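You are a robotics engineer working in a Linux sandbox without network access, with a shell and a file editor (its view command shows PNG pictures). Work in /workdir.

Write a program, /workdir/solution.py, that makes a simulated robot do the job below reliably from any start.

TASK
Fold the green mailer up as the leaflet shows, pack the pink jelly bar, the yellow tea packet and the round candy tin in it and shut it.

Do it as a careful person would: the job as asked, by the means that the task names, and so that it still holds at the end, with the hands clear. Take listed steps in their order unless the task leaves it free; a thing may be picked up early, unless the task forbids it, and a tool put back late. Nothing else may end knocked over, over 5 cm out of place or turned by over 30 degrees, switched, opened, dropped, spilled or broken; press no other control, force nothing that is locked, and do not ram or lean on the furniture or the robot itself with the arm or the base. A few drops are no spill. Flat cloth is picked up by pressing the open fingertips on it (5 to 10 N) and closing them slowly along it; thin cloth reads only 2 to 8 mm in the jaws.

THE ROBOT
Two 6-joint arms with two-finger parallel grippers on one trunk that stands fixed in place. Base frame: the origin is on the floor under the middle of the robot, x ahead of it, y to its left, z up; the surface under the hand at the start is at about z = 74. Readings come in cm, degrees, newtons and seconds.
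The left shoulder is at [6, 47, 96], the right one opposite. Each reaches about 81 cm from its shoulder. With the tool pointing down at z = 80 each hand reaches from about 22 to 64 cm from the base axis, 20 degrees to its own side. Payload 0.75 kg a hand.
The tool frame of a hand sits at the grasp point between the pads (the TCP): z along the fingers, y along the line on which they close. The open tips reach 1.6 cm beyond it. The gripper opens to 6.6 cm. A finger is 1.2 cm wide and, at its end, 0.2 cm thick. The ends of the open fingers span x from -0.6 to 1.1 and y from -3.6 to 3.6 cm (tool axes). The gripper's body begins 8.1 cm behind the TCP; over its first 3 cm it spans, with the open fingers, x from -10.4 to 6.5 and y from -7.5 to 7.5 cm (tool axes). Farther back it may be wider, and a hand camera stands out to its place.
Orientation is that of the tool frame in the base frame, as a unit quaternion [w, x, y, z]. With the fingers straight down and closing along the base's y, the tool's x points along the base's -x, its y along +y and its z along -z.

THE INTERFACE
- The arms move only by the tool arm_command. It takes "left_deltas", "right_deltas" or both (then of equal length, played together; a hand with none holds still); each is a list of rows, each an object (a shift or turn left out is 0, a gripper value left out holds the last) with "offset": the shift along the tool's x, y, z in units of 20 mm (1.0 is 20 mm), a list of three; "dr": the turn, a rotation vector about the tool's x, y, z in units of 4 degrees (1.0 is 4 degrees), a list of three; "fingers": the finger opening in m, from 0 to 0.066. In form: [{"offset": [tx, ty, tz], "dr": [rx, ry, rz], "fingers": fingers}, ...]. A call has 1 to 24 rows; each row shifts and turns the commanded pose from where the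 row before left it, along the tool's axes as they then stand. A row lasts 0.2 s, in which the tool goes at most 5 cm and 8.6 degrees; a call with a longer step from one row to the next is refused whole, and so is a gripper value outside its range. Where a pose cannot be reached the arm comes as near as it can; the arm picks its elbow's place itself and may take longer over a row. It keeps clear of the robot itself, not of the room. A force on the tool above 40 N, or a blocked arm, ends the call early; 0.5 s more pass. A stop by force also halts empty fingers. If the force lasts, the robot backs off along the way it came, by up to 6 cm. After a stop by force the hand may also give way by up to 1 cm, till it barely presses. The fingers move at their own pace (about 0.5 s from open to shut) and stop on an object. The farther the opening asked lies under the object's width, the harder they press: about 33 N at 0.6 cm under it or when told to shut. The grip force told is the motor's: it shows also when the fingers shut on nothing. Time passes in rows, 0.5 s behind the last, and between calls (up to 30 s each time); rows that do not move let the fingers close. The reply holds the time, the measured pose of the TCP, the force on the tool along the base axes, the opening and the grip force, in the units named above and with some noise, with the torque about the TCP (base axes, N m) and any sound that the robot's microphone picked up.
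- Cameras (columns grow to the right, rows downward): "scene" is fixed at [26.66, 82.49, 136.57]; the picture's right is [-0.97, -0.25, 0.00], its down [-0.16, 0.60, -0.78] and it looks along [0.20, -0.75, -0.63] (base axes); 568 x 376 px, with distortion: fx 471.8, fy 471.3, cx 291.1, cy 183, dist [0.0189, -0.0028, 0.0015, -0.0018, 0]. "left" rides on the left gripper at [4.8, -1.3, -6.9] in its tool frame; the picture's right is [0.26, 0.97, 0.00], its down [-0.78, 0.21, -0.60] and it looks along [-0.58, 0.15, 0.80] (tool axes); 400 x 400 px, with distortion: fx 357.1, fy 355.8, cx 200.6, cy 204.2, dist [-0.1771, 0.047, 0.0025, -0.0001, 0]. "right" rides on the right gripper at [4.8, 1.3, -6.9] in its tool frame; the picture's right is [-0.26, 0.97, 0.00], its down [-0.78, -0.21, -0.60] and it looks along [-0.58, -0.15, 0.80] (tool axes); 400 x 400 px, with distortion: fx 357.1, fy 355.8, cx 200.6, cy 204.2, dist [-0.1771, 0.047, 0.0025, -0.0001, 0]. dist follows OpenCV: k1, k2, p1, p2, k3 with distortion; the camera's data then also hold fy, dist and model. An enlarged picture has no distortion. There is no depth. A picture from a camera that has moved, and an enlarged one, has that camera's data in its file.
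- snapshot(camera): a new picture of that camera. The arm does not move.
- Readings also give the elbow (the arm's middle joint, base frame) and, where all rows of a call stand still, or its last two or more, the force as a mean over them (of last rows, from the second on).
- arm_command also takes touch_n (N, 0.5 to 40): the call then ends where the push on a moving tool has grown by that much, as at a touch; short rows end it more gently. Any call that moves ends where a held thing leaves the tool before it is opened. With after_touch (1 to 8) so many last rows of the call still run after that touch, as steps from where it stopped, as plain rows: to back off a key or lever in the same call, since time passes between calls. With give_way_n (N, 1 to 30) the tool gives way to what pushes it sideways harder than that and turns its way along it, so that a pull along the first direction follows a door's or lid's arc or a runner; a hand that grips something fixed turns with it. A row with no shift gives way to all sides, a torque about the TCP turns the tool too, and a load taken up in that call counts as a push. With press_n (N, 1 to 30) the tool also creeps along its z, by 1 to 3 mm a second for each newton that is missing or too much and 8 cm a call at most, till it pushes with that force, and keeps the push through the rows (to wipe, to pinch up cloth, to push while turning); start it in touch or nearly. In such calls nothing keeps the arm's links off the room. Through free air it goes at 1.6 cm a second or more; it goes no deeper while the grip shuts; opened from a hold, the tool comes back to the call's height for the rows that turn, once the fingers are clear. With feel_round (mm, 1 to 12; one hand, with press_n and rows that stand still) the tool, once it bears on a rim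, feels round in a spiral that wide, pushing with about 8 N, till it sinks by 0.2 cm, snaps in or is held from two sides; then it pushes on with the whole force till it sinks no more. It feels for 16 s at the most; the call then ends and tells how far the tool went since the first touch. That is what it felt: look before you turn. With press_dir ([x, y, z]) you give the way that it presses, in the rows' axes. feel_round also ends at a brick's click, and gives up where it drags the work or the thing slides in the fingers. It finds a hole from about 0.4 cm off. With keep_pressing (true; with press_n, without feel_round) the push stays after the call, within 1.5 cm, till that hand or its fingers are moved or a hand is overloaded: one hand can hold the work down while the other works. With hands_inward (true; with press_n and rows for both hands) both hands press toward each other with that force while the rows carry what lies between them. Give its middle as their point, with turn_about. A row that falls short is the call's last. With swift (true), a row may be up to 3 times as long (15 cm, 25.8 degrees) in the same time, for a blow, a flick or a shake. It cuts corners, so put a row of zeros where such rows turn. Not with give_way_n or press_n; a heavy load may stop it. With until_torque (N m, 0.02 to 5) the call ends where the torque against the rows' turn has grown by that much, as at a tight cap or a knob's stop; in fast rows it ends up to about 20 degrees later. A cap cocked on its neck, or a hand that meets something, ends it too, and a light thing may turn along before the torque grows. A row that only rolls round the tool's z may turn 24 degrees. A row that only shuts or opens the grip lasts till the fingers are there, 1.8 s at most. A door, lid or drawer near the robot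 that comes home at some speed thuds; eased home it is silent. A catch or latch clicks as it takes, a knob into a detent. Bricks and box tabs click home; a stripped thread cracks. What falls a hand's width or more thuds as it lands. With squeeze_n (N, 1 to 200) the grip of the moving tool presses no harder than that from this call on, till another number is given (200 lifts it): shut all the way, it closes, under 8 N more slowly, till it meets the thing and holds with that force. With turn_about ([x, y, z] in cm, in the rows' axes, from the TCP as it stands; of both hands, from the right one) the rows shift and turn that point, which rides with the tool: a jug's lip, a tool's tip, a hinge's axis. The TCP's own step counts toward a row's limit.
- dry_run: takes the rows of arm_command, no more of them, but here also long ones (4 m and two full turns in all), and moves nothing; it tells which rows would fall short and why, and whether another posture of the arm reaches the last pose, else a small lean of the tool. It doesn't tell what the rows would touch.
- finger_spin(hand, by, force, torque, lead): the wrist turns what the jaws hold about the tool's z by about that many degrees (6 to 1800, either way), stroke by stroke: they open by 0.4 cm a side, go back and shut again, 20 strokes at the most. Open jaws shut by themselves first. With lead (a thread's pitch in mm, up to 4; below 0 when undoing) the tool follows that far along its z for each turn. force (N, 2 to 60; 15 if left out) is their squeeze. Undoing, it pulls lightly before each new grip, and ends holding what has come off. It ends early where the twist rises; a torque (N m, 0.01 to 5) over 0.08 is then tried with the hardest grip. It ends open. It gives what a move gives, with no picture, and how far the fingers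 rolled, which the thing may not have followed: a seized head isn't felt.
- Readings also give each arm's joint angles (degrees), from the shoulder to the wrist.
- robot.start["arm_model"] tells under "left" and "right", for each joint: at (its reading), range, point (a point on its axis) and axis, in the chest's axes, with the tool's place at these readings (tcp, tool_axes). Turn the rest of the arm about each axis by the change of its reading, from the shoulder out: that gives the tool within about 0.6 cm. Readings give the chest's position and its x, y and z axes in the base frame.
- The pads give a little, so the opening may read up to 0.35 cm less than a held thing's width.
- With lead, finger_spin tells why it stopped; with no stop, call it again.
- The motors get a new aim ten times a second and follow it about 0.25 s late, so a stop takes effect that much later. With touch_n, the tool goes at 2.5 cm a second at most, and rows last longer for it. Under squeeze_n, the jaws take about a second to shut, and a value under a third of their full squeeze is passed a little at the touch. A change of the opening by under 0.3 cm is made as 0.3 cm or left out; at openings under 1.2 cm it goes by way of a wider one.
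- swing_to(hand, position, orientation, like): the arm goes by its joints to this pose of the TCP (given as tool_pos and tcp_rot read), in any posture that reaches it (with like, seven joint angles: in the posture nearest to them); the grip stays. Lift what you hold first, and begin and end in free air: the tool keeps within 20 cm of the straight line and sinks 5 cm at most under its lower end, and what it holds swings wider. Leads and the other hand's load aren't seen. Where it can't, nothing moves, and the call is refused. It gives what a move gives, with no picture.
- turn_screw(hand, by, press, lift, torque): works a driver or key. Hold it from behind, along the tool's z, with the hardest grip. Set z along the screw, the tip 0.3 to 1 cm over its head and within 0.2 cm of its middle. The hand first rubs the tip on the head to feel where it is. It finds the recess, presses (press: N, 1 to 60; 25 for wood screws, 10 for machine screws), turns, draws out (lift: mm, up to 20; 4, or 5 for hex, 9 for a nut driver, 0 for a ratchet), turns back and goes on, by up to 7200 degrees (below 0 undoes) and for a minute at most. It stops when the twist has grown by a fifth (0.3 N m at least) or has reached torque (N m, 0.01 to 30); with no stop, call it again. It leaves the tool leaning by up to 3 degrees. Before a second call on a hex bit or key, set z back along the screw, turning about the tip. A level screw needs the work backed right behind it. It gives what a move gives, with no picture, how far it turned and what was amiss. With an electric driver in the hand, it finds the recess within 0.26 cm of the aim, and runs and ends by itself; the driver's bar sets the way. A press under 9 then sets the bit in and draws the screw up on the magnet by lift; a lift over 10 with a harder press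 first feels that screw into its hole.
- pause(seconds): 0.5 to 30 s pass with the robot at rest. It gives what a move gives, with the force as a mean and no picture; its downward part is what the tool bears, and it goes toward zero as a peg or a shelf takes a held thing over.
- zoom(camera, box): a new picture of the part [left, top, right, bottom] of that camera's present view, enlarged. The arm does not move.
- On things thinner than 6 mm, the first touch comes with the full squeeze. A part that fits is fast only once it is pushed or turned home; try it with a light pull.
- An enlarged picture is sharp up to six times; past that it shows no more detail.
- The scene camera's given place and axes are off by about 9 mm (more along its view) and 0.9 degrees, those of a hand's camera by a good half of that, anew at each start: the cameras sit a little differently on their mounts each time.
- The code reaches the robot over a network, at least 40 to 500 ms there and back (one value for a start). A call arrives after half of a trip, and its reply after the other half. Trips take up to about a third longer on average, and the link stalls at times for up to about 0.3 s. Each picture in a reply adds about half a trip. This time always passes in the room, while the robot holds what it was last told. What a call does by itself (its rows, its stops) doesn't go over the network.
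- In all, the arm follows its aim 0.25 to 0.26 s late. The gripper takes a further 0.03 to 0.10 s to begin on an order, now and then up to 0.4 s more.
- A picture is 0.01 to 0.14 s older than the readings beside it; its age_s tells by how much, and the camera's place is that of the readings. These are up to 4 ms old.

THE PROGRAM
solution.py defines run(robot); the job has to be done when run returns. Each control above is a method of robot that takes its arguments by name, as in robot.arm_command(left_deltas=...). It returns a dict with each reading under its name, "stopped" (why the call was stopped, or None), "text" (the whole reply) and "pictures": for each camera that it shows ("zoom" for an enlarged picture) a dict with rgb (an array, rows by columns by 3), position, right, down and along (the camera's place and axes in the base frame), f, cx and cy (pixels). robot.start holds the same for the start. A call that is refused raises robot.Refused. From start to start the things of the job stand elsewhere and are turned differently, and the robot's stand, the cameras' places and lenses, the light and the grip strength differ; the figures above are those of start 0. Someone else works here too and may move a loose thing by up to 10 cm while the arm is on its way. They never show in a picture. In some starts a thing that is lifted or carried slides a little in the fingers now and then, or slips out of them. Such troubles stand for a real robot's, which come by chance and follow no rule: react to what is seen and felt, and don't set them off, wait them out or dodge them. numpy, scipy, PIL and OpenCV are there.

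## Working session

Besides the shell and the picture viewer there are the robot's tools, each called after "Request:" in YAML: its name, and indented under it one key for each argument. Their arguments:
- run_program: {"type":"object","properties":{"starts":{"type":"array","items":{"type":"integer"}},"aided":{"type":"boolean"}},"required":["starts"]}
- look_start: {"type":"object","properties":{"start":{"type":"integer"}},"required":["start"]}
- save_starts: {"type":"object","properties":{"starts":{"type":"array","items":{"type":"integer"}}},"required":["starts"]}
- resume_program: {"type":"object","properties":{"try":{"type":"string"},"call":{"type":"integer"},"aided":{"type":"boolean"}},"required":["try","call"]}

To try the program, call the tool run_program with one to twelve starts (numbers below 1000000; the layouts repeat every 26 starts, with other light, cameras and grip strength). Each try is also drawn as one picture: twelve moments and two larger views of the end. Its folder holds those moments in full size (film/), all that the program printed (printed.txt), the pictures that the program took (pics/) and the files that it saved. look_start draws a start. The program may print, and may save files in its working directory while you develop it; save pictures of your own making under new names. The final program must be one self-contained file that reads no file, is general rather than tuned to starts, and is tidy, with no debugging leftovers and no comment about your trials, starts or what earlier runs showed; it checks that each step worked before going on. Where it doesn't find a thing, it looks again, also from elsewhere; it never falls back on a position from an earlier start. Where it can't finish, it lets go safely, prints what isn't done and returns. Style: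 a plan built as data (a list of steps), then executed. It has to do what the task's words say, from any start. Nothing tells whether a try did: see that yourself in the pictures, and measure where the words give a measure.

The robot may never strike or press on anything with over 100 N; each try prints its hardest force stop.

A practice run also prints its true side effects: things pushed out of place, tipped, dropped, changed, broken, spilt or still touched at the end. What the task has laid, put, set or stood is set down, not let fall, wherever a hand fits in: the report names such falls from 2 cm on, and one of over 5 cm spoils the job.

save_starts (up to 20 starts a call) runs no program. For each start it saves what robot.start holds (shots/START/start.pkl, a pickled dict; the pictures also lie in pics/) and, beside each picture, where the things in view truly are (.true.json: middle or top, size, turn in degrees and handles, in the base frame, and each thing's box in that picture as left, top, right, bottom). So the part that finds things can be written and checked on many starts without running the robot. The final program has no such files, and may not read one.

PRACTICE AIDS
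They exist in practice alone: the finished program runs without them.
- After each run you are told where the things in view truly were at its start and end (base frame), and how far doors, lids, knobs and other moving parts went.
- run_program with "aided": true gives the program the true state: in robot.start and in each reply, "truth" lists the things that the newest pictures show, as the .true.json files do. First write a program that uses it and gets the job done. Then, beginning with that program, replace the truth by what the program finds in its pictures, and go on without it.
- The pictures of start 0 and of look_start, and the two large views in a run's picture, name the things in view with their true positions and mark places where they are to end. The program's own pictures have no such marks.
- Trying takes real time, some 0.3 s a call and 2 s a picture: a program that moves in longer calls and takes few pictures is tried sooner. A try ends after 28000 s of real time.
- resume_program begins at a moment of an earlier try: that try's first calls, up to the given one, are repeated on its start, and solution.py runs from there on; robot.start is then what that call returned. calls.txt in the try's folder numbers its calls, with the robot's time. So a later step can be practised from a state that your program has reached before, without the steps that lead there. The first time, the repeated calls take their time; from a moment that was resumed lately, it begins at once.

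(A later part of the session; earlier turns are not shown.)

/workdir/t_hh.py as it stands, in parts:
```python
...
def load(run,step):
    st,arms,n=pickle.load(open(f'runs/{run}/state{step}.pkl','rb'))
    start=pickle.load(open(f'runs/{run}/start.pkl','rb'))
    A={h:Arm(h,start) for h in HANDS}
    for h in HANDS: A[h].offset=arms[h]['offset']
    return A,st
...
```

Request:
run_program:
  starts: [104,105,107,108,110,111,112,113,114,115]
  aided: false

```text
start 104: the program ran to its end; ended at 1042 s after 406 calls; force stops 0; side effects: none; picture: runs/077_start104/film.png
truly, at the start (base frame, cm): green mailer middle [44.8, 21.1, 74.1], turned -78.0 degrees; pink jelly bar middle [45.3, -14.3, 75.8], turned -87.0 degrees; green mailer inside top [45.2, 21.1, 74.3], turned -78.0 degrees; yellow tea packet middle [52.9, -13.9, 75.8], turned -87.0 degrees; round candy tin middle [36.9, -14.7, 75.8], turned -87.0 degrees; green mailer front wall middle [37.0, 19.3, 74.1], turned to -0.0 degrees (shut 90.0, open 0.0); green mailer right front ear middle [39.3, 9.3, 74.1], turned to -0.0 degrees (shut 90.0, open 0.0); green mailer left front ear middle [34.9, 29.3, 74.1], turned to -0.0 degrees (shut 90.0, open 0.0); green mailer right outer wall middle [47.2, 10.1, 74.1], turned to -0.0 degrees (shut 90.0, open 0.0); green mailer left outer wall middle [42.4, 32.0, 74.1], turned to -0.0 degrees (shut 90.0, open 0.0); green mailer back wall middle [52.7, 22.8, 74.1], turned to -0.0 degrees (shut 90.0, open 0.0); green mailer right wall top middle [47.9, 6.9, 74.1], turned to -0.0 degrees (shut 90.0, open 0.0); green mailer left wall top middle [41.7, 35.2, 74.1], turned to -0.0 degrees (shut 90.0, open 0.0); green mailer right back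 ear middle [54.7, 12.8, 74.1], turned to 0.0 degrees (shut 90.0, open 0.0); green mailer left back ear middle [50.3, 32.8, 74.1], turned to 0.0 degrees (shut 90.0, open 0.0); green mailer right inner wall middle [48.6, 3.8, 74.1], turned to -0.0 degrees (shut 90.0, open 0.0)
truly, at the end (base frame, cm): preserves board middle [44.7, -14.3, 74.4], turned -87.0 degrees; napkin middle [46.1, 72.0, 75.6], its own corners [[37.4, 76.1, 74.5], [48.9, 80.6, 74.6], [51.9, 65.7, 77.3], [44.6, 62.8, 74.4]], 37% lying open; green mailer right wall top middle [42.7, -0.4, 80.0], turned to 78.1 degrees (shut 90.0, open 0.0); green mailer right outer wall middle [42.8, -0.7, 77.1], turned to 89.6 degrees (shut 90.0, open 0.0); green mailer right inner wall middle [42.5, -0.1, 77.3], turned to 101.1 degrees (shut 90.0, open 0.0); green mailer right lid wing middle [42.3, 0.4, 77.6], turned to 92.0 degrees (shut 90.0, open 0.0); green mailer front wall middle [34.2, 4.0, 77.0], turned to 89.2 degrees (shut 90.0, open 0.0); green mailer tuck flap middle [34.5, 4.2, 76.9], turned to 88.2 degrees (shut 90.0, open 0.0); green mailer lid middle [38.8, 6.6, 79.7], turned to 91.4 degrees (shut 90.0, open 0.0); green mailer left wall top middle [34.8, 13.6, 80.0], turned to 80.3 degrees (shut 90.0, open 0.0); green mailer left outer wall middle [34.7, 13.8, 77.1], turned to 89.6 degrees (shut 90.0, open 0.0); green mailer left inner wall middle [35.0, 13.2, 77.2], turned to 98.9 degrees (shut 90.0, open 0.0)
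truly, parts that move: green mailer front wall turns from 90 (shut) to 0 (open) degrees: -0 at the start, -0 to 137.3 on the way, 89.2 at the end; green mailer right front ear turns from 90 (shut) to 0 (open) degrees: -0 at the start, -4.1 to 167.8 on the way, 89.5 at the end; green mailer left front ear turns from 90 (shut) to 0 (open) degrees: -0 at the start, -4.1 to 170 on the way, 89.4 at the end; green mailer right outer wall turns from 90 (shut) to 0 (open) degrees: -0 at the start, -0.7 to 90.4 on the way, 89.6 at the end; green mailer left outer wall turns from 90 (shut) to 0 (open) degrees: -0 at the start, -0.2 to 90.4 on the way, 89.6 at the end; green mailer back wall turns from 90 (shut) to 0 (open) degrees: -0 at the start, -0 to 157.1 on the way, 91.3 at the end; green mailer right wall top turns from 90 (shut) to 0 (open) degrees: -0 at the start, -0.8 to 93.7 on the way, 78.1 at the end; green mailer left wall top turns from 90 (shut) to 0 (open) degrees: -0 at the start, -0.2 to 99.4 on the way, 80.3 at the end

start 105: the program ran to its end; ended at 956 s after 400 calls; force stops 0; side effects: none; picture: runs/077_start105/film.png
truly, at the start (base frame, cm): green mailer middle [32.7, 6.1, 74.1], turned -99.0 degrees; pink jelly bar middle [41.6, -24.5, 75.8], turned -90.0 degrees; green mailer inside top [33.1, 6.1, 74.3], turned -99.0 degrees; yellow tea packet middle [49.2, -24.5, 75.8], turned -90.0 degrees; round candy tin middle [33.2, -24.5, 75.8], turned -90.0 degrees; green mailer back wall middle [40.6, 4.8, 74.1], turned to -0.0 degrees (shut 90.0, open 0.0); green mailer right back ear middle [38.8, -5.2, 74.1], turned to 0.0 degrees (shut 90.0, open 0.0); green mailer right outer wall middle [30.8, -5.0, 74.1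], turned to -0.0 degrees (shut 90.0, open 0.0); green mailer front wall middle [24.8, 7.5, 74.1], turned to -0.0 degrees (shut 90.0, open 0.0); green mailer right wall top middle [30.3, -8.1, 74.1], turned to -0.0 degrees (shut 90.0, open 0.0); green mailer lid middle [48.4, 3.5, 74.1], turned to -0.0 degrees (shut 90.0, open 0.0); green mailer right front ear middle [23.2, -2.7, 74.1], turned to -0.0 degrees (shut 90.0, open 0.0); green mailer left back ear middle [42.2, 15.0, 74.1], turned to 0.0 degrees (shut 90.0, open 0.0); preserves board middle [41.0, -24.5, 74.4], turned -90.0 degrees; green mailer right lid wing middle [46.9, -5.6, 74.1], turned to 0.0 degrees (shut 90.0, open 0.0); green mailer left outer wall middle [34.5, 17.2, 74.1], turned to -0.0 degrees (shut 90.0, open 0.0)
truly, at the end (base frame, cm): preserves board middle [41.0, -24.5, 74.4], turned -90.0 degrees; green mailer right wall top middle [41.1, -3.7, 80.0], turned to 81.2 degrees (shut 90.0, open 0.0); green mailer right outer wall middle [41.2, -4.0, 77.1], turned to 89.6 degrees (shut 90.0, open 0.0); green mailer right inner wall middle [40.9, -3.4, 77.2], turned to 98.0 degrees (shut 90.0, open 0.0); green mailer front wall middle [32.6, 0.6, 77.0], turned to 89.2 degrees (shut 90.0, open 0.0); green mailer lid middle [37.1, 3.3, 79.7], turned to 91.4 degrees (shut 90.0, open 0.0); green mailer back wall middle [41.5, 5.8, 77.1], turned to 91.3 degrees (shut 90.0, open 0.0)
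truly, parts that move: green mailer back wall turns from 90 (shut) to 0 (open) degrees: -0 at the start, -0 to 156.8 on the way, 91.3 at the end; green mailer right back ear turns from 90 (shut) to 0 (open) degrees: 0 at the start, -56.8 to 167.8 on the way, 89.5 at the end; green mailer right outer wall turns from 90 (shut) to 0 (open) degrees: -0 at the start, -0.9 to 90.4 on the way, 89.6 at the end; green mailer front wall turns from 90 (shut) to 0 (open) degrees: -0 at the start, -0 to 128.8 on the way, 89.2 at the end; green mailer right wall top turns from 90 (shut) to 0 (open) degrees: -0 at the start, -0.8 to 99.1 on the way, 81.2 at the end; green mailer lid turns from 90 (shut) to 0 (open) degrees: -0 at the start, -34.2 to 91.4 on the way, 91.4 at the end; green mailer right front ear turns from 90 (shut) to 0 (open) degrees: -0 at the start, -0 to 169.6 on the way, 89.4 at the end; green mailer left back ear turns from 90 (shut) to 0 (open) degrees: 0 at the start, -48.8 to 166.4 on the way, 89.5 at the end

start 107: the program ran to its end; ended at 1012 s after 414 calls; force stops 0; side effects: none; picture: runs/077_start107/film.png
truly, at the start (base frame, cm): green mailer middle [37.0, 21.5, 74.1], turned -79.0 degrees; pink jelly bar middle [49.7, -9.5, 75.8], turned 112.0 degrees; green mailer inside top [37.4, 21.6, 74.3], turned -79.0 degrees; yellow tea packet middle [42.7, -12.3, 75.8], turned 112.0 degrees; round candy tin middle [57.5, -6.3, 75.8], turned 112.0 degrees; green mailer left back ear middle [42.9, 33.0, 74.1], turned to 0.0 degrees (shut 90.0, open 0.0); green mailer back wall middle [44.9, 23.0, 74.1], turned to -0.0 degrees (shut 90.0, open 0.0); green mailer left outer wall middle [34.9, 32.6, 74.1], turned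 to -0.0 degrees (shut 90.0, open 0.0); green mailer left lid wing middle [51.0, 33.6, 74.1], turned to 0.0 degrees (shut 90.0, open 0.0); green mailer left wall top middle [34.3, 35.7, 74.1], turned to -0.0 degrees (shut 90.0, open 0.0); green mailer lid middle [52.7, 24.5, 74.1], turned to -0.0 degrees (shut 90.0, open 0.0); green mailer left inner wall middle [33.7, 38.8, 74.1], turned to -0.0 degrees (shut 90.0, open 0.0); green mailer left front ear middle [27.3, 30.1, 74.1], turned to -0.0 degrees (shut 90.0, open 0.0); green mailer front wall middle [29.1, 20.0, 74.1], turned to -0.0 degrees (shut 90.0, open 0.0); green mailer right back ear middle [46.7, 12.9, 74.1], turned to 0.0 degrees (shut 90.0, open 0.0); green mailer tuck flap middle [60.1, 25.9, 74.1], turned to -0.0 degrees (shut 90.0, open 0.0)
truly, at the end (base frame, cm): napkin middle [46.1, 77.0, 75.6], its own corners [[37.4, 81.1, 74.5], [48.9, 85.6, 74.6], [51.9, 70.7, 77.3], [44.6, 67.8, 74.4]], 37% lying open; preserves board middle [50.2, -9.2, 74.4], turned 112.0 degrees; green mailer right wall top middle [41.1, 1.8, 80.0], turned to 80.7 degrees (shut 90.0, open 0.0); green mailer left wall top middle [34.0, 16.2, 80.0], turned to 79.9 degrees (shut 90.0, open 0.0); green mailer right outer wall middle [41.3, 1.5, 77.1], turned to 89.6 degrees (shut 90.0, open 0.0); green mailer right inner wall middle [40.9, 2.2, 77.2], turned to 98.4 degrees (shut 90.0, open 0.0); green mailer left outer wall middle [33.9, 16.5, 77.1], turned to 89.6 degrees (shut 90.0, open 0.0); green mailer left inner wall middle [34.2, 15.9, 77.3], turned to 99.2 degrees (shut 90.0, open 0.0); green mailer left lid wing middle [34.5, 15.4, 77.6], turned to 92.6 degrees (shut 90.0, open 0.0); green mailer front wall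 middle [32.9, 6.7, 77.0], turned to 89.2 degrees (shut 90.0, open 0.0); green mailer lid middle [37.6, 9.0, 79.7], turned to 91.3 degrees (shut 90.0, open 0.0)
truly, parts that move: green mailer left back ear turns from 90 (shut) to 0 (open) degrees: 0 at the start, -42.8 to 168.8 on the way, 89.5 at the end; green mailer back wall turns from 90 (shut) to 0 (open) degrees: -0 at the start, -0 to 155 on the way, 91.2 at the end; green mailer left outer wall turns from 90 (shut) to 0 (open) degrees: -0 at the start, -0 to 90.4 on the way, 89.6 at the end; green mailer left lid wing turns from 90 (shut) to 0 (open) degrees: 0 at the start, 0 to 172 on the way, 92.6 at the end; green mailer left wall top turns from 90 (shut) to 0 (open) degrees: -0 at the start, -0 to 99.3 on the way, 79.9 at the end; green mailer lid turns from 90 (shut) to 0 (open) degrees: -0 at the start, -34.3 to 91.5 on the way, 91.3 at the end; green mailer left inner wall turns from 90 (shut) to 0 (open) degrees: -0 at the start, -0 to 110.3 on the way, 99.2 at the end; green mailer left front ear turns from 90 (shut) to 0 (open) degrees: -0 at the start, -4.5 to 168.3 on the way, 89.4 at the end

start 108: the program ran to its end; ended at 899 s after 380 calls; force stops 0; side effects: none; picture: runs/077_start108/film.png
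truly, at the start (base frame, cm): green mailer middle [38.6, 15.4, 74.1], turned -78.0 degrees; pink jelly bar middle [43.6, -19.2, 75.8], turned -87.0 degrees; green mailer inside top [39.0, 15.5, 74.3], turned -78.0 degrees; yellow tea packet middle [51.2, -18.8, 75.8], turned -87.0 degrees; round candy tin middle [35.3, -19.6, 75.8], turned -87.0 degrees; green mailer front wall middle [30.8, 13.8, 74.1], turned to -0.0 degrees (shut 90.0, open 0.0); green mailer right front ear middle [32.9, 3.8, 74.1], turned to -0.0 degrees (shut 90.0, open 0.0); green mailer right outer wall middle [40.9, 4.4, 74.1], turned to -0.0 degrees (shut 90.0, open 0.0); preserves board middle [43.0, -19.2, 74.4], turned -87.0 degrees; green mailer left front ear middle [28.8, 23.8, 74.1], turned to -0.0 degrees (shut 90.0, open 0.0); green mailer right wall top middle [41.5, 1.2, 74.1], turned to -0.0 degrees (shut 90.0, open 0.0); green mailer back wall middle [46.5, 17.0, 74.1], turned to -0.0 degrees (shut 90.0, open 0.0); green mailer right inner wall middle [42.2, -1.9, 74.1], turned to -0.0 degrees (shut 90.0, open 0.0); green mailer left outer wall middle [36.3, 26.4, 74.1], turned to -0.0 degrees (shut 90.0, open 0.0); green mailer right back ear middle [48.4, 7.0, 74.1], turned to 0.0 degrees (shut 90.0, open 0.0); green mailer left wall top middle [35.7, 29.6, 74.1], turned to -0.0 degrees (shut 90.0, open 0.0)
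truly, at the end (base frame, cm): preserves board middle [43.0, -19.2, 74.4], turned -87.0 degrees; green mailer right wall top middle [40.6, -3.6, 80.0], turned to 80.2 degrees (shut 90.0, open 0.0); green mailer right outer wall middle [40.8, -3.9, 77.1], turned to 89.6 degrees (shut 90.0, open 0.0); green mailer right inner wall middle [40.4, -3.3, 77.2], turned to 99.0 degrees (shut 90.0, open 0.0); green mailer front wall middle [32.1, 0.8, 77.0], turned to 89.1 degrees (shut 90.0, open 0.0); green mailer lid middle [36.7, 3.4, 79.7], turned to 91.3 degrees (shut 90.0, open 0.0); green mailer back wall middle [41.1, 5.9, 77.1], turned to 91.3 degrees (shut 90.0, open 0.0)
truly, parts that move: green mailer front wall turns from 90 (shut) to 0 (open) degrees: -0 at the start, -0 to 127.8 on the way, 89.1 at the end; green mailer right front ear turns from 90 (shut) to 0 (open) degrees: -0 at the start, -0 to 168.6 on the way, 89.4 at the end; green mailer right outer wall turns from 90 (shut) to 0 (open) degrees: -0 at the start, -0.3 to 90.4 on the way, 89.6 at the end; green mailer left front ear turns from 90 (shut) to 0 (open) degrees: -0 at the start, -0 to 169.1 on the way, 89.4 at the end; green mailer right wall top turns from 90 (shut) to 0 (open) degrees: -0 at the start, -0.8 to 98.9 on the way, 80.2 at the end; green mailer back wall turns from 90 (shut) to 0 (open) degrees: -0 at the start, -0 to 156.5 on the way, 91.3 at the end; green mailer right inner wall turns from 90 (shut) to 0 (open) degrees: -0 at the start, -0 to 110.1 on the way, 99 at the end; green mailer left outer wall turns from 90 (shut) to 0 (open) degrees: -0 at the start, -0.2 to 90.4 on the way, 89.6 at the end

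start 110: the program ran to its end; ended at 948 s after 403 calls; force stops 0; side effects: none; picture: runs/077_start110/film.png
truly, at the start (base frame, cm): green mailer middle [32.1, 3.1, 74.1], turned -98.0 degrees; pink jelly bar middle [38.9, -23.8, 75.8], turned -78.0 degrees; green mailer inside top [32.5, 3.0, 74.3], turned -98.0 degrees; yellow tea packet middle [46.3, -22.3, 75.8], turned -78.0 degrees; round candy tin middle [30.6, -25.5, 75.8], turned -78.0 degrees; green mailer front wall middle [24.2, 4.2, 74.1], turned to -0.0 degrees (shut 90.0, open 0.0); green mailer left front ear middle [25.7, 14.3, 74.1], turned to -0.0 degrees (shut 90.0, open 0.0); green mailer left outer wall middle [33.6, 14.2, 74.1], turned to -0.0 degrees (shut 90.0, open 0.0); green mailer back wall middle [40.1, 2.0, 74.1], turned to -0.0 degrees (shut 90.0, open 0.0); green mailer left wall top middle [34.1, 17.4, 74.1], turned to -0.0 degrees (shut 90.0, open 0.0); green mailer right front ear middle [22.9, -6.0, 74.1], turned to -0.0 degrees (shut 90.0, open 0.0); green mailer right outer wall middle [30.6, -8.1, 74.1], turned to -0.0 degrees (shut 90.0, open 0.0); green mailer left back ear middle [41.3, 12.1, 74.1], turned to 0.0 degrees (shut 90.0, open 0.0); green mailer left inner wall middle [34.5, 20.5, 74.1], turned to -0.0 degrees (shut 90.0, open 0.0); green mailer right wall top middle [30.1, -11.3, 74.1], turned to -0.0 degrees (shut 90.0, open 0.0); green mailer right back ear middle [38.5, -8.1, 74.1], turned to 0.0 degrees (shut 90.0, open 0.0)
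truly, at the end (base frame, cm): napkin middle [36.1, 62.0, 75.6], its own corners [[27.4, 66.1, 74.5], [38.9, 70.6, 74.6], [41.9, 55.7, 77.3], [34.6, 52.8, 74.4]], 37% lying open; preserves board middle [38.3, -24.0, 74.4], turned -78.0 degrees; green mailer right wall top middle [40.5, -5.3, 80.0], turned to 81.6 degrees (shut 90.0, open 0.0); green mailer right outer wall middle [40.6, -5.6, 77.1], turned to 89.6 degrees (shut 90.0, open 0.0); green mailer right inner wall middle [40.3, -4.9, 77.2], turned to 97.6 degrees (shut 90.0, open 0.0); green mailer right lid wing middle [40.1, -4.5, 77.6], turned to 91.0 degrees (shut 90.0, open 0.0); green mailer front wall middle [32.0, -0.9, 77.0], turned to 89.2 degrees (shut 90.0, open 0.0); green mailer lid middle [36.5, 1.7, 79.7], turned to 91.4 degrees (shut 90.0, open 0.0); green mailer back wall middle [40.9, 4.2, 77.1], turned to 91.3 degrees (shut 90.0, open 0.0); green mailer left wall top middle [32.5, 8.6, 80.0], turned to 80.3 degrees (shut 90.0, open 0.0); green mailer left lid wing middle [33.0, 7.9, 77.6], turned to 91.2 degrees (shut 90.0, open 0.0); green mailer left inner wall middle [32.7, 8.3, 77.2], turned to 98.8 degrees (shut 90.0, open 0.0)
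truly, parts that move: green mailer front wall turns from 90 (shut) to 0 (open) degrees: -0 at the start, -0 to 139.6 on the way, 89.2 at the end; green mailer left front ear turns from 90 (shut) to 0 (open) degrees: -0 at the start, -7.8 to 170.7 on the way, 89.4 at the end; green mailer left outer wall turns from 90 (shut) to 0 (open) degrees: -0 at the start, -0.2 to 90.4 on the way, 89.6 at the end; green mailer back wall turns from 90 (shut) to 0 (open) degrees: -0 at the start, -0 to 158.7 on the way, 91.3 at the end; green mailer left wall top turns from 90 (shut) to 0 (open) degrees: -0 at the start, -0 to 99.3 on the way, 80.3 at the end; green mailer right front ear turns from 90 (shut) to 0 (open) degrees: -0 at the start, -7.8 to 168.1 on the way, 89.4 at the end; green mailer right outer wall turns from 90 (shut) to 0 (open) degrees: -0 at the start, -0.4 to 90.4 on the way, 89.6 at the end; green mailer left back ear turns from 90 (shut) to 0 (open) degrees: 0 at the start, -30.4 to 168.8 on the way, 89.5 at the end

start 111: the program ran to its end; ended at 1044 s after 393 calls; force stops 1, the hardest at 40 N; side effects: none; picture: runs/077_start111/film.png
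truly, at the start (base frame, cm): green mailer middle [38.7, 10.1, 74.1], turned -57.0 degrees; pink jelly bar middle [43.5, -21.8, 75.8], turned 93.0 degrees; green mailer inside top [39.1, 10.3, 74.3], turned -57.0 degrees; yellow tea packet middle [35.9, -22.2, 75.8], turned 93.0 degrees; round candy tin middle [51.8, -21.4, 75.8], turned 93.0 degrees; preserves board middle [44.1, -21.8, 74.4], turned 93.0 degrees; green mailer front wall middle [32.0, 5.7, 74.1], turned to -0.0 degrees (shut 90.0, open 0.0); green mailer left front ear middle [26.5, 14.4, 74.1], turned to -0.0 degrees (shut 90.0, open 0.0); green mailer right front ear middle [37.7, -2.8, 74.1], turned to -0.0 degrees (shut 90.0, open 0.0); green mailer right inner wall middle [48.3, -4.7, 74.1], turned to -0.0 degrees (shut 90.0, open 0.0); green mailer left outer wall middle [32.6, 19.5, 74.1], turned to -0.0 degrees (shut 90.0, open 0.0); green mailer right wall top middle [46.6, -2.1, 74.1], turned to -0.0 degrees (shut 90.0, open 0.0); green mailer left wall top middle [30.9, 22.3, 74.1], turned to -0.0 degrees (shut 90.0, open 0.0); green mailer right outer wall middle [44.9, 0.7, 74.1], turned to -0.0 degrees (shut 90.0, open 0.0); green mailer left inner wall middle [29.1, 24.9, 74.1], turned to -0.0 degrees (shut 90.0, open 0.0); green mailer back wall middle [45.5, 14.5, 74.1], turned to -0.0 degrees (shut 90.0, open 0.0)
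truly, at the end (base frame, cm): preserves board middle [44.0, -21.8, 74.4], turned 93.0 degrees; green mailer right wall top middle [41.6, -1.8, 80.0], turned to 78.3 degrees (shut 90.0, open 0.0); green mailer right outer wall middle [41.8, -2.0, 77.1], turned to 89.6 degrees (shut 90.0, open 0.0); green mailer right inner wall middle [41.4, -1.4, 77.3], turned to 100.9 degrees (shut 90.0, open 0.0); green mailer front wall middle [33.2, 2.7, 77.0], turned to 89.1 degrees (shut 90.0, open 0.0); green mailer lid middle [37.8, 5.3, 79.7], turned to 91.4 degrees (shut 90.0, open 0.0); green mailer left wall top middle [33.8, 12.3, 80.0], turned to 82.1 degrees (shut 90.0, open 0.0)
truly, parts that move: green mailer front wall turns from 90 (shut) to 0 (open) degrees: -0 at the start, -0 to 138.6 on the way, 89.1 at the end; green mailer left front ear turns from 90 (shut) to 0 (open) degrees: -0 at the start, -6.8 to 170.5 on the way, 89.4 at the end; green mailer right front ear turns from 90 (shut) to 0 (open) degrees: -0 at the start, -6.8 to 168.4 on the way, 89.5 at the end; green mailer right inner wall turns from 90 (shut) to 0 (open) degrees: -0 at the start, -0 to 110.1 on the way, 100.9 at the end; green mailer left outer wall turns from 90 (shut) to 0 (open) degrees: -0 at the start, -0 to 90.4 on the way, 89.6 at the end; green mailer right wall top turns from 90 (shut) to 0 (open) degrees: -0 at the start, -0.8 to 98 on the way, 78.3 at the end; green mailer left wall top turns from 90 (shut) to 0 (open) degrees: -0 at the start, -0.2 to 99 on the way, 82.1 at the end; green mailer right outer wall turns from 90 (shut) to 0 (open) degrees: -0 at the start, -0.3 to 90.4 on the way, 89.6 at the end

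start 112: the program ran to its end; ended at 1094 s after 409 calls; force stops 0; side effects: none; picture: runs/077_start112/film.png
truly, at the start (base frame, cm): green mailer middle [39.0, 9.5, 74.1], turned -73.0 degrees; pink jelly bar middle [44.4, -27.5, 75.8], turned -73.0 degrees; green mailer inside top [39.4, 9.6, 74.3], turned -73.0 degrees; yellow tea packet middle [51.7, -25.3, 75.8], turned -73.0 degrees; round candy tin middle [36.3, -29.9, 75.8], turned -73.0 degrees; green mailer front wall middle [31.4, 7.1, 74.1], turned to -0.0 degrees (shut 90.0, open 0.0); green mailer left front ear middle [28.4, 16.9, 74.1], turned to -0.0 degrees (shut 90.0, open 0.0); green mailer left outer wall middle [35.7, 20.2, 74.1], turned to -0.0 degrees (shut 90.0, open 0.0); green mailer right front ear middle [34.6, -2.6, 74.1], turned to -0.0 degrees (shut 90.0, open 0.0); green mailer back wall middle [46.7, 11.9, 74.1], turned to -0.0 degrees (shut 90.0, open 0.0); green mailer left wall top middle [34.7, 23.3, 74.1], turned to -0.0 degrees (shut 90.0, open 0.0); green mailer right outer wall middle [42.4, -1.2, 74.1], turned to -0.0 degrees (shut 90.0, open 0.0); green mailer left back ear middle [43.5, 21.6, 74.1], turned to 0.0 degrees (shut 90.0, open 0.0); green mailer left inner wall middle [33.8, 26.3, 74.1], turned to -0.0 degrees (shut 90.0, open 0.0); preserves board middle [43.8, -27.7, 74.4], turned -73.0 degrees; green mailer right wall top middle [43.4, -4.3, 74.1], turned to -0.0 degrees (shut 90.0, open 0.0)
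truly, at the end (base frame, cm): preserves board middle [43.8, -27.7, 74.4], turned -73.0 degrees; green mailer right wall top middle [42.4, -1.8, 80.0], turned to 80.3 degrees (shut 90.0, open 0.0); green mailer right outer wall middle [42.5, -2.1, 77.1], turned to 89.6 degrees (shut 90.0, open 0.0); green mailer right inner wall middle [42.2, -1.4, 77.2], turned to 98.9 degrees (shut 90.0, open 0.0); green mailer front wall middle [33.9, 2.7, 77.0], turned to 89.1 degrees (shut 90.0, open 0.0); green mailer lid middle [38.5, 5.2, 79.7], turned to 91.3 degrees (shut 90.0, open 0.0); green mailer left wall top middle [34.5, 12.2, 80.0], turned to 80.8 degrees (shut 90.0, open 0.0)
truly, parts that move: green mailer front wall turns from 90 (shut) to 0 (open) degrees: -0 at the start, -0 to 139.1 on the way, 89.1 at the end; green mailer left front ear turns from 90 (shut) to 0 (open) degrees: -0 at the start, -7.2 to 169.8 on the way, 89.5 at the end; green mailer left outer wall turns from 90 (shut) to 0 (open) degrees: -0 at the start, -0 to 90.4 on the way, 89.6 at the end; green mailer right front ear turns from 90 (shut) to 0 (open) degrees: -0 at the start, -7.2 to 169.9 on the way, 89.4 at the end; green mailer back wall turns from 90 (shut) to 0 (open) degrees: -0 at the start, -0 to 156.6 on the way, 91.3 at the end; green mailer left wall top turns from 90 (shut) to 0 (open) degrees: -0 at the start, -0.1 to 99.3 on the way, 80.8 at the end; green mailer right outer wall turns from 90 (shut) to 0 (open) degrees: -0 at the start, -0.7 to 90.4 on the way, 89.6 at the end; green mailer left back ear turns from 90 (shut) to 0 (open) degrees: 0 at the start, -26.8 to 167.6 on the way, 89.5 at the end

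start 113: the program ran to its end; ended at 921 s after 385 calls; force stops 0; side effects: none; picture: runs/077_start113/film.png
truly, at the start (base frame, cm): green mailer middle [32.5, 19.4, 74.1], turned -84.0 degrees; pink jelly bar middle [39.1, -17.3, 75.8], turned 88.0 degrees; green mailer inside top [32.9, 19.4, 74.3], turned -84.0 degrees; yellow tea packet middle [31.5, -17.0, 75.8], turned 88.0 degrees; round candy tin middle [47.5, -17.7, 75.8], turned 88.0 degrees; green mailer back wall middle [40.5, 20.1, 74.1], turned to -0.0 degrees (shut 90.0, open 0.0); green mailer lid middle [48.3, 20.9, 74.1], turned to -0.0 degrees (shut 90.0, open 0.0); green mailer left back ear middle [39.3, 30.3, 74.1], turned to 0.0 degrees (shut 90.0, open 0.0); green mailer right back ear middle [41.3, 9.9, 74.1], turned to 0.0 degrees (shut 90.0, open 0.0); preserves board middle [39.7, -17.4, 74.4], turned 88.0 degrees; green mailer left lid wing middle [47.5, 30.2, 74.1], turned to 0.0 degrees (shut 90.0, open 0.0); green mailer left outer wall middle [31.4, 30.6, 74.1], turned to -0.0 degrees (shut 90.0, open 0.0); green mailer right lid wing middle [49.3, 11.6, 74.1], turned to 0.0 degrees (shut 90.0, open 0.0); green mailer right outer wall middle [33.5, 8.2, 74.1], turned to -0.0 degrees (shut 90.0, open 0.0); green mailer front wall middle [24.5, 18.6, 74.1], turned to -0.0 degrees (shut 90.0, open 0.0); green mailer right inner wall middle [34.2, 1.8, 74.1], turned to -0.0 degrees (shut 90.0, open 0.0)
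truly, at the end (base frame, cm): preserves board middle [39.7, -17.3, 74.4], turned 88.0 degrees; green mailer right wall top middle [40.4, -3.9, 80.0], turned to 79.6 degrees (shut 90.0, open 0.0); green mailer right outer wall middle [40.6, -4.2, 77.1], turned to 89.6 degrees (shut 90.0, open 0.0); green mailer right inner wall middle [40.2, -3.5, 77.3], turned to 99.5 degrees (shut 90.0, open 0.0); green mailer front wall middle [32.0, 0.6, 77.0], turned to 89.1 degrees (shut 90.0, open 0.0); green mailer lid middle [36.5, 3.1, 79.7], turned to 91.3 degrees (shut 90.0, open 0.0); green mailer back wall middle [40.9, 5.6, 77.1], turned to 91.3 degrees (shut 90.0, open 0.0)
truly, parts that move: green mailer back wall turns from 90 (shut) to 0 (open) degrees: -0 at the start, -0 to 155.5 on the way, 91.3 at the end; green mailer lid turns from 90 (shut) to 0 (open) degrees: -0 at the start, -33.3 to 91.4 on the way, 91.3 at the end; green mailer left back ear turns from 90 (shut) to 0 (open) degrees: 0 at the start, -25.9 to 168.9 on the way, 89.5 at the end; green mailer right back ear turns from 90 (shut) to 0 (open) degrees: 0 at the start, -52.5 to 167.5 on the way, 89.5 at the end; green mailer left lid wing turns from 90 (shut) to 0 (open) degrees: 0 at the start, 0 to 172 on the way, 92.5 at the end; green mailer left outer wall turns from 90 (shut) to 0 (open) degrees: -0 at the start, -0.1 to 90.4 on the way, 89.6 at the end; green mailer right lid wing turns from 90 (shut) to 0 (open) degrees: 0 at the start, -5.5 to 172 on the way, 92.5 at the end; green mailer right outer wall turns from 90 (shut) to 0 (open) degrees: -0 at the start, -0.1 to 90.4 on the way, 89.6 at the end

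start 114: the program ran to its end; ended at 958 s after 411 calls; force stops 0; side effects: none; picture: runs/077_start114/film.png
truly, at the start (base frame, cm): green mailer middle [30.9, 19.2, 74.1], turned -100.0 degrees; pink jelly bar middle [37.1, -17.4, 75.8], turned -93.0 degrees; green mailer inside top [31.3, 19.1, 74.3], turned -100.0 degrees; yellow tea packet middle [44.7, -17.8, 75.8], turned -93.0 degrees; round candy tin middle [28.7, -17.1, 75.8], turned -93.0 degrees; preserves board middle [36.5, -17.4, 74.4], turned -93.0 degrees; green mailer back wall middle [38.8, 17.8, 74.1], turned to -0.0 degrees (shut 90.0, open 0.0); green mailer left back ear middle [40.5, 27.9, 74.1], turned to 0.0 degrees (shut 90.0, open 0.0); green mailer lid middle [46.6, 16.3, 74.1], turned to -0.0 degrees (shut 90.0, open 0.0); green mailer right back ear middle [36.8, 7.7, 74.1], turned to 0.0 degrees (shut 90.0, open 0.0); green mailer left outer wall middle [32.9, 30.3, 74.1], turned to -0.0 degrees (shut 90.0, open 0.0); green mailer left lid wing middle [48.3, 25.5, 74.1], turned to 0.0 degrees (shut 90.0, open 0.0); green mailer right outer wall middle [28.9, 8.1, 74.1], turned to -0.0 degrees (shut 90.0, open 0.0); green mailer front wall middle [23.0, 20.6, 74.1], turned to -0.0 degrees (shut 90.0, open 0.0); green mailer right lid wing middle [45.0, 7.2, 74.1], turned to 0.0 degrees (shut 90.0, open 0.0); green mailer left wall top middle [33.5, 33.5, 74.1], turned to -0.0 degrees (shut 90.0, open 0.0)
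truly, at the end (base frame, cm): preserves board middle [36.5, -17.4, 74.4], turned -93.0 degrees; green mailer right wall top middle [41.5, -2.5, 80.0], turned to 79.1 degrees (shut 90.0, open 0.0); green mailer right outer wall middle [41.7, -2.7, 77.1], turned to 89.6 degrees (shut 90.0, open 0.0); green mailer right inner wall middle [41.3, -2.1, 77.3], turned to 100.0 degrees (shut 90.0, open 0.0); green mailer front wall middle [33.1, 2.0, 77.0], turned to 89.2 degrees (shut 90.0, open 0.0); green mailer lid middle [37.6, 4.5, 79.7], turned to 91.4 degrees (shut 90.0, open 0.0); green mailer left wall top middle [33.6, 11.5, 80.0], turned to 81.6 degrees (shut 90.0, open 0.0)
truly, parts that move: green mailer back wall turns from 90 (shut) to 0 (open) degrees: -0 at the start, -0 to 155.8 on the way, 91.3 at the end; green mailer left back ear turns from 90 (shut) to 0 (open) degrees: 0 at the start, -27 to 170.1 on the way, 89.5 at the end; green mailer lid turns from 90 (shut) to 0 (open) degrees: -0 at the start, -35.9 to 91.4 on the way, 91.4 at the end; green mailer right back ear turns from 90 (shut) to 0 (open) degrees: 0 at the start, -53.6 to 167.5 on the way, 89.5 at the end; green mailer left outer wall turns from 90 (shut) to 0 (open) degrees: -0 at the start, -0 to 90.4 on the way, 89.6 at the end; green mailer left lid wing turns from 90 (shut) to 0 (open) degrees: 0 at the start, 0 to 172 on the way, 91.3 at the end; green mailer right outer wall turns from 90 (shut) to 0 (open) degrees: -0 at the start, -0.3 to 90.4 on the way, 89.6 at the end; green mailer front wall turns from 90 (shut) to 0 (open) degrees: -0 at the start, -0 to 138.7 on the way, 89.2 at the end

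start 115: the program ran to its end; ended at 926 s after 361 calls; force stops 0; side effects: none; picture: runs/077_start115/film.png
truly, at the start (base frame, cm): green mailer middle [36.6, 8.9, 74.1], turned -84.0 degrees; pink jelly bar middle [42.1, -27.7, 75.8], turned -12.0 degrees; green mailer inside top [37.0, 9.0, 74.3], turned -84.0 degrees; yellow tea packet middle [43.6, -20.3, 75.8], turned -12.0 degrees; round candy tin middle [40.4, -35.9, 75.8], turned -12.0 degrees; green mailer front wall middle [28.6, 8.1, 74.1], turned to -0.0 degrees (shut 90.0, open 0.0); green mailer right outer wall middle [37.7, -2.3, 74.1], turned to -0.0 degrees (shut 90.0, open 0.0); green mailer right wall top middle [38.0, -5.5, 74.1], turned to -0.0 degrees (shut 90.0, open 0.0); green mailer back wall middle [44.6, 9.7, 74.1], turned to -0.0 degrees (shut 90.0, open 0.0); green mailer right back ear middle [45.5, -0.5, 74.1], turned to 0.0 degrees (shut 90.0, open 0.0); green mailer right inner wall middle [38.4, -8.6, 74.1], turned to -0.0 degrees (shut 90.0, open 0.0); green mailer left outer wall middle [35.5, 20.1, 74.1], turned to -0.0 degrees (shut 90.0, open 0.0); green mailer left front ear middle [27.7, 18.3, 74.1], turned to -0.0 degrees (shut 90.0, open 0.0); green mailer left back ear middle [43.5, 19.9, 74.1], turned to 0.0 degrees (shut 90.0, open 0.0); preserves board middle [42.0, -28.3, 74.4], turned -12.0 degrees; green mailer lid middle [52.5, 10.5, 74.1], turned to -0.0 degrees (shut 90.0, open 0.0)
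truly, at the end (base frame, cm): napkin middle [41.1, 62.0, 75.6], its own corners [[32.4, 66.1, 74.5], [43.9, 70.6, 74.6], [46.9, 55.7, 77.3], [39.6, 52.8, 74.4]], 37% lying open; preserves board middle [42.0, -28.3, 74.4], turned -12.0 degrees; green mailer right wall top middle [40.3, -5.2, 80.0], turned to 80.1 degrees (shut 90.0, open 0.0); green mailer right outer wall middle [40.5, -5.5, 77.1], turned to 89.6 degrees (shut 90.0, open 0.0); green mailer right inner wall middle [40.1, -4.9, 77.2], turned to 99.1 degrees (shut 90.0, open 0.0); green mailer front wall middle [31.9, -0.7, 77.0], turned to 89.2 degrees (shut 90.0, open 0.0); green mailer lid middle [36.5, 1.8, 79.7], turned to 91.5 degrees (shut 90.0, open 0.0); green mailer back wall middle [40.9, 4.3, 77.1], turned to 91.2 degrees (shut 90.0, open 0.0); green mailer left wall top middle [32.5, 8.8, 80.0], turned to 80.8 degrees (shut 90.0, open 0.0); green mailer left lid wing middle [33.1, 8.1, 77.6], turned to 92.4 degrees (shut 90.0, open 0.0); green mailer left inner wall middle [32.7, 8.5, 77.2], turned to 98.4 degrees (shut 90.0, open 0.0)
truly, parts that move: green mailer front wall turns from 90 (shut) to 0 (open) degrees: -0 at the start, -0 to 125.9 on the way, 89.2 at the end; green mailer right outer wall turns from 90 (shut) to 0 (open) degrees: -0 at the start, -0.7 to 90.4 on the way, 89.6 at the end; green mailer right wall top turns from 90 (shut) to 0 (open) degrees: -0 at the start, -0.8 to 99.1 on the way, 80.1 at the end; green mailer back wall turns from 90 (shut) to 0 (open) degrees: -0 at the start, -0 to 154.4 on the way, 91.2 at the end; green mailer right back ear turns from 90 (shut) to 0 (open) degrees: 0 at the start, -54.4 to 167.5 on the way, 89.5 at the end; green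 mailer right inner wall turns from 90 (shut) to 0 (open) degrees: -0 at the start, -0 to 107.6 on the way, 99.1 at the end; green mailer left outer wall turns from 90 (shut) to 0 (open) degrees: -0 at the start, -0.2 to 90.4 on the way, 89.6 at the end; green mailer left front ear turns from 90 (shut) to 0 (open) degrees: -0 at the start, -0 to 169.6 on the way, 89.4 at the end
```

```bash
cd /workdir; for d in runs/077_start*; do echo -n "$d printed:[$(cat $d/printed.txt | head -c 200)] clicks:$(grep -c -i click $d/calls.txt) thuds:$(grep -c -i thud $d/calls.txt) | "; done; echo; ls runs/077_start104; ls runs/077_start104/film; ls runs/077_start104/pics | tail -30 | tr '\n' ' '; grep -n -i "squeeze\|click" runs/077_start104/calls.txt | cut -c1-170 | head -20
```

```text
runs/077_start104 printed:[] clicks:0 thuds:0 | runs/077_start105 printed:[] clicks:0 thuds:0 | runs/077_start107 printed:[] clicks:0 thuds:0 | runs/077_start108 printed:[] clicks:0 thuds:0 | runs/077_start110 printed:[] clicks:0 thuds:0 | runs/077_start111 printed:[] clicks:0 thuds:0 | runs/077_start112 printed:[] clicks:0 thuds:0 | runs/077_start113 printed:[] clicks:0 thuds:0 | runs/077_start114 printed:[] clicks:0 thuds:0 | runs/077_start115 printed:[] clicks:0 thuds:0 | 
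calls.txt
film
film.png
pics
printed.txt
solution.py
00_0s.png
01_41s.png
02_83s.png
03_113s.png
04_166s.png
05_243s.png
06_343s.png
07_478s.png
08_660s.png
09_771s.png
10_905s.png
11_1042s.png
378_left.json 378_left.png 386_right.json 386_right.png 392_right.json 392_right.png 394_right.json 394_right.png 402_right.json 402_right.png 409_right.json 409_right.png 416_right.json 416_right.png 420_left.json 420_left.png 421_right.json 421_right.png 424_left.json 424_left.png 431_left.json 431_left.png 438_left.json 438_left.png 441_left.json 441_left.png 456_left.json 456_left.png 457_right.json 457_right.png 
```

```bash
cd /workdir && sed -n 300,345p runs/077_start104/calls.txt | cut -c1-110 | tr '\n' '|'; echo; head -c 500 runs/077_start104/pics/378_left.json
```

```text
300 751.9 s arm_command|301 753.5 s arm_command|302 757.5 s arm_command|303 761.3 s arm_command|304 761.7 s snapshot|305 764.7 s arm_command|306 765.0 s snapshot|307 771.0 s arm_command|308 771.3 s snapshot|309 773.9 s arm_command|310 775.2 s arm_command|311 777.0 s pause|312 778.2 s arm_command|313 778.5 s snapshot|314 785.0 s arm_command|315 790.4 s arm_command|316 793.8 s arm_command|317 795.4 s arm_command|318 797.0 s arm_command|319 801.1 s arm_command|320 804.7 s arm_command|321 805.0 s snapshot|322 808.0 s arm_command|323 808.4 s snapshot|324 812.0 s arm_command|325 812.3 s snapshot|326 815.0 s arm_command|327 816.2 s arm_command|328 817.4 s arm_command|329 817.7 s snapshot|330 822.6 s arm_command|331 826.8 s arm_command|332 829.8 s arm_command|333 831.4 s arm_command|334 833.0 s arm_command|335 837.1 s arm_command|336 840.7 s arm_command|337 841.0 s snapshot|338 845.3 s arm_command|339 849.3 s arm_command|340 853.1 s arm_command|341 857.6 s arm_command|342 857.9 s snapshot|343 862.2 s arm_command|344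 862.5 s snapshot|345 867.2 s arm_command|
{"position": [35.44, 32.12, 110.07], "right": [0.9594, 0.2751, 0.0626], "down": [0.1426, -0.6641, 0.7338], "along": [0.2435, -0.6952, -0.6764], "f": 357.1, "cx": 200.6, "cy": 204.2, "fy": 355.8, "dist": [-0.1771, 0.047, 0.0025, -0.0001, 0], "model": "radial", "age_s": 0.025}
```

```bash
cd /workdir && cat > t_end.py <<'E'
import sys,glob,json,os,cv2,numpy as np
tiles=[]
for d in sorted(sum((glob.glob(f'runs/{r}_start*') for r in sys.argv[1:]),[]),key=lambda d:(d[:8],int(d.split('start')[1]))):
    js=sorted(glob.glob(d+'/pics/*_right.json'))
    js=[j for j in js if not j.endswith('true.json')]
    top=[j for j in js if json.load(open(j))['along'][2]<-0.93]
    col=[]
    for j in (top[-1],js[-1]):
        im=cv2.imread(j.replace('.json','.png'))
        r,g,b=[im[...,k].astype(int) for k in (2,1,0)]
        m=((g-r>0.15*g+3)&(g-b>3)).astype(np.uint8)
        m=cv2.morphologyEx(m,cv2.MORPH_OPEN,np.ones((5,5)))
        n,l,st,c=cv2.connectedComponentsWithStats(cv2.dilate(m,np.ones((9,9))))
        k=1+np.argmax(st[1:,4]) if n>1 else 0
        x,y,w,h=st[k,:4]; s=max(w,h,120)//2+6; cx,cy=x+w//2,y+h//2
        im=cv2.copyMakeBorder(im,300,300,300,300,cv2.BORDER_CONSTANT)[cy+300-s:cy+300+s,cx+300-s:cx+300+s]
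        im=cv2.resize(im,(240,240),interpolation=cv2.INTER_AREA if s>120 else cv2.INTER_CUBIC)
        col.append(im)
    t=np.vstack(col); cv2.putText(t,d.split('start')[1],(4,18),0,0.6,(0,255,255),2); tiles.append(t)
n=5 if len(tiles)<=10 else 6
tiles+=[np.zeros_like(tiles[0])]*(-len(tiles)%n)
cv2.imwrite('v/end.png',np.vstack([np.hstack(tiles[k:k+n]) for k in range(0,len(tiles),n)]))
E
python t_end.py 077
```

```text
(no output)
```

View /workdir/v/end.png

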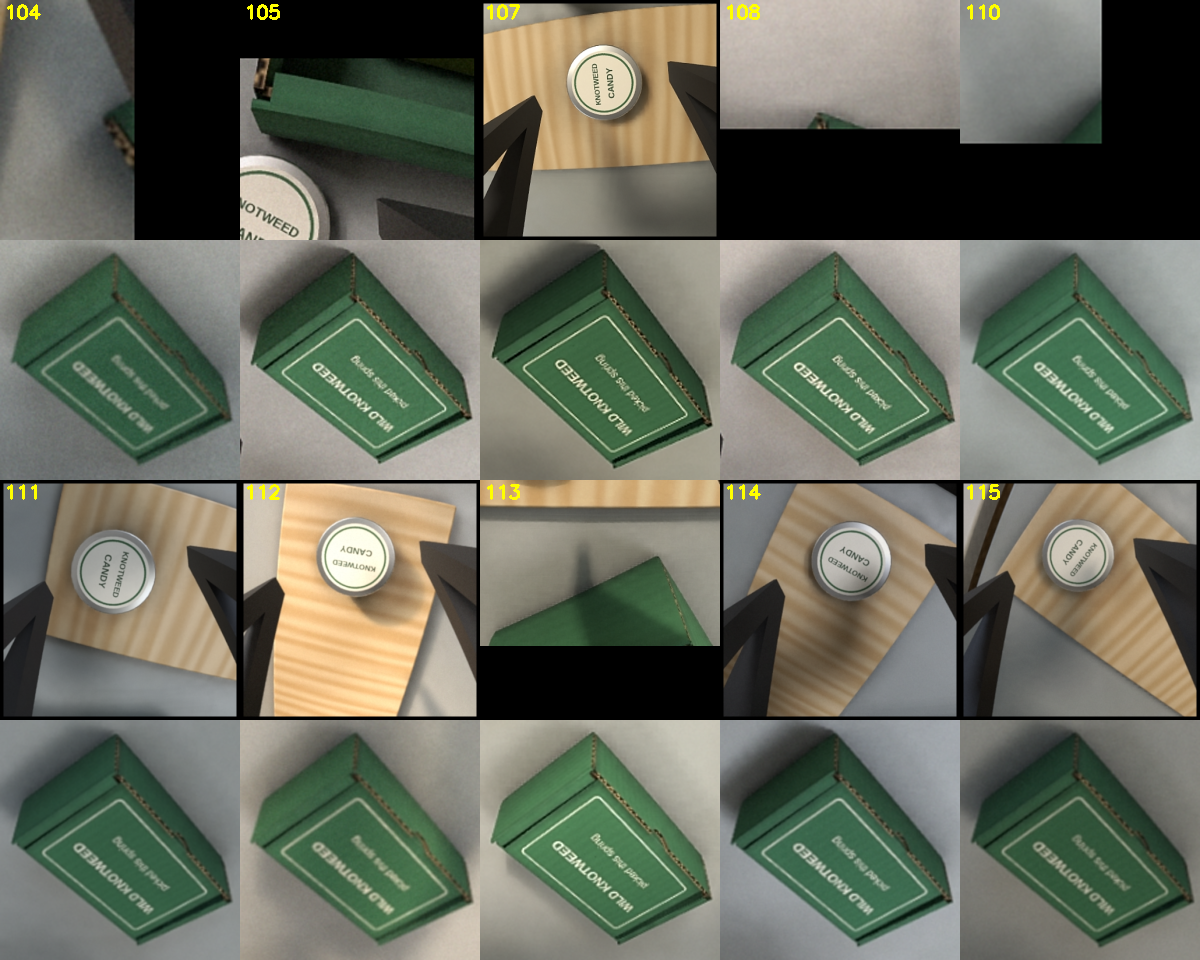

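```bash
cd /workdir && python - <<'E'
import json,glob
for j in sorted(glob.glob('runs/077_start105/pics/*_right.json'))[-24:]:
    d=json.load(open(j)); print(j[-14:-11],[round(x) for x in d['position']],round(d['along'][2],2),end=' | ')
E
```

```text
279 [42, -18, 109] -0.69 | 282 [42, -18, 110] -0.69 | 287 [42, -18, 110] -0.68 | 292 [42, -18, 110] -0.68 | 311 [41, -28, 110] -0.69 | 315 [35, -28, 115] -0.95 | 317 [41, -24, 90] -0.96 | 329 [32, -8, 109] -0.87 | 331 [35, -28, 115] -0.95 | 335 [50, -23, 89] -0.95 | 348 [33, -7, 108] -0.87 | 352 [35, -28, 115] -0.95 | 354 [32, -24, 90] -0.95 | 364 [41, -28, 110] -0.7 | 366 [35, -28, 116] -0.95 | 368 [40, -12, 88] -0.94 | 381 [32, -8, 109] -0.87 | 385 [41, -28, 110] -0.69 | 394 [41, -28, 110] -0.7 | 396 [41, -28, 110] -0.69 | 402 [42, -28, 110] -0.7 | 410 [41, -29, 110] -0.7 | 414 [41, -29, 110] -0.7 | 450 [33, -24, 109] -0.68 | 
```

```bash
cd /workdir && sed -i "s/top=\[j for j in js if json.load(open(j))\['along'\]\[2\]<-0.93\]/top=[j for j in js if json.load(open(j))['along'][2]<-0.83 and json.load(open(j))['position'][2]>102]/" t_end.py && python t_end.py 077 && python - <<'E'
import cv2,numpy as np,glob
ims=[cv2.resize(cv2.imread(f),(300,300)) for n in range(352,382) for f in glob.glob(f'/workdir/runs/077_start105/pics/{n}_*.png')]
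print([f[-13:] for n in range(352,382) for f in glob.glob(f'/workdir/runs/077_start105/pics/{n}_*.png')])
ims+=[np.zeros_like(ims[0])]*(-len(ims)%4)
cv2.imwrite('/workdir/v/a.png',np.vstack([np.hstack(ims[k:k+4]) for k in range(0,len(ims),4)]))
E
```

```text
['352_right.png', '354_right.png', '/358_left.png', '/363_left.png', '364_right.png', '366_right.png', '368_right.png', '/372_left.png', '381_right.png']
```

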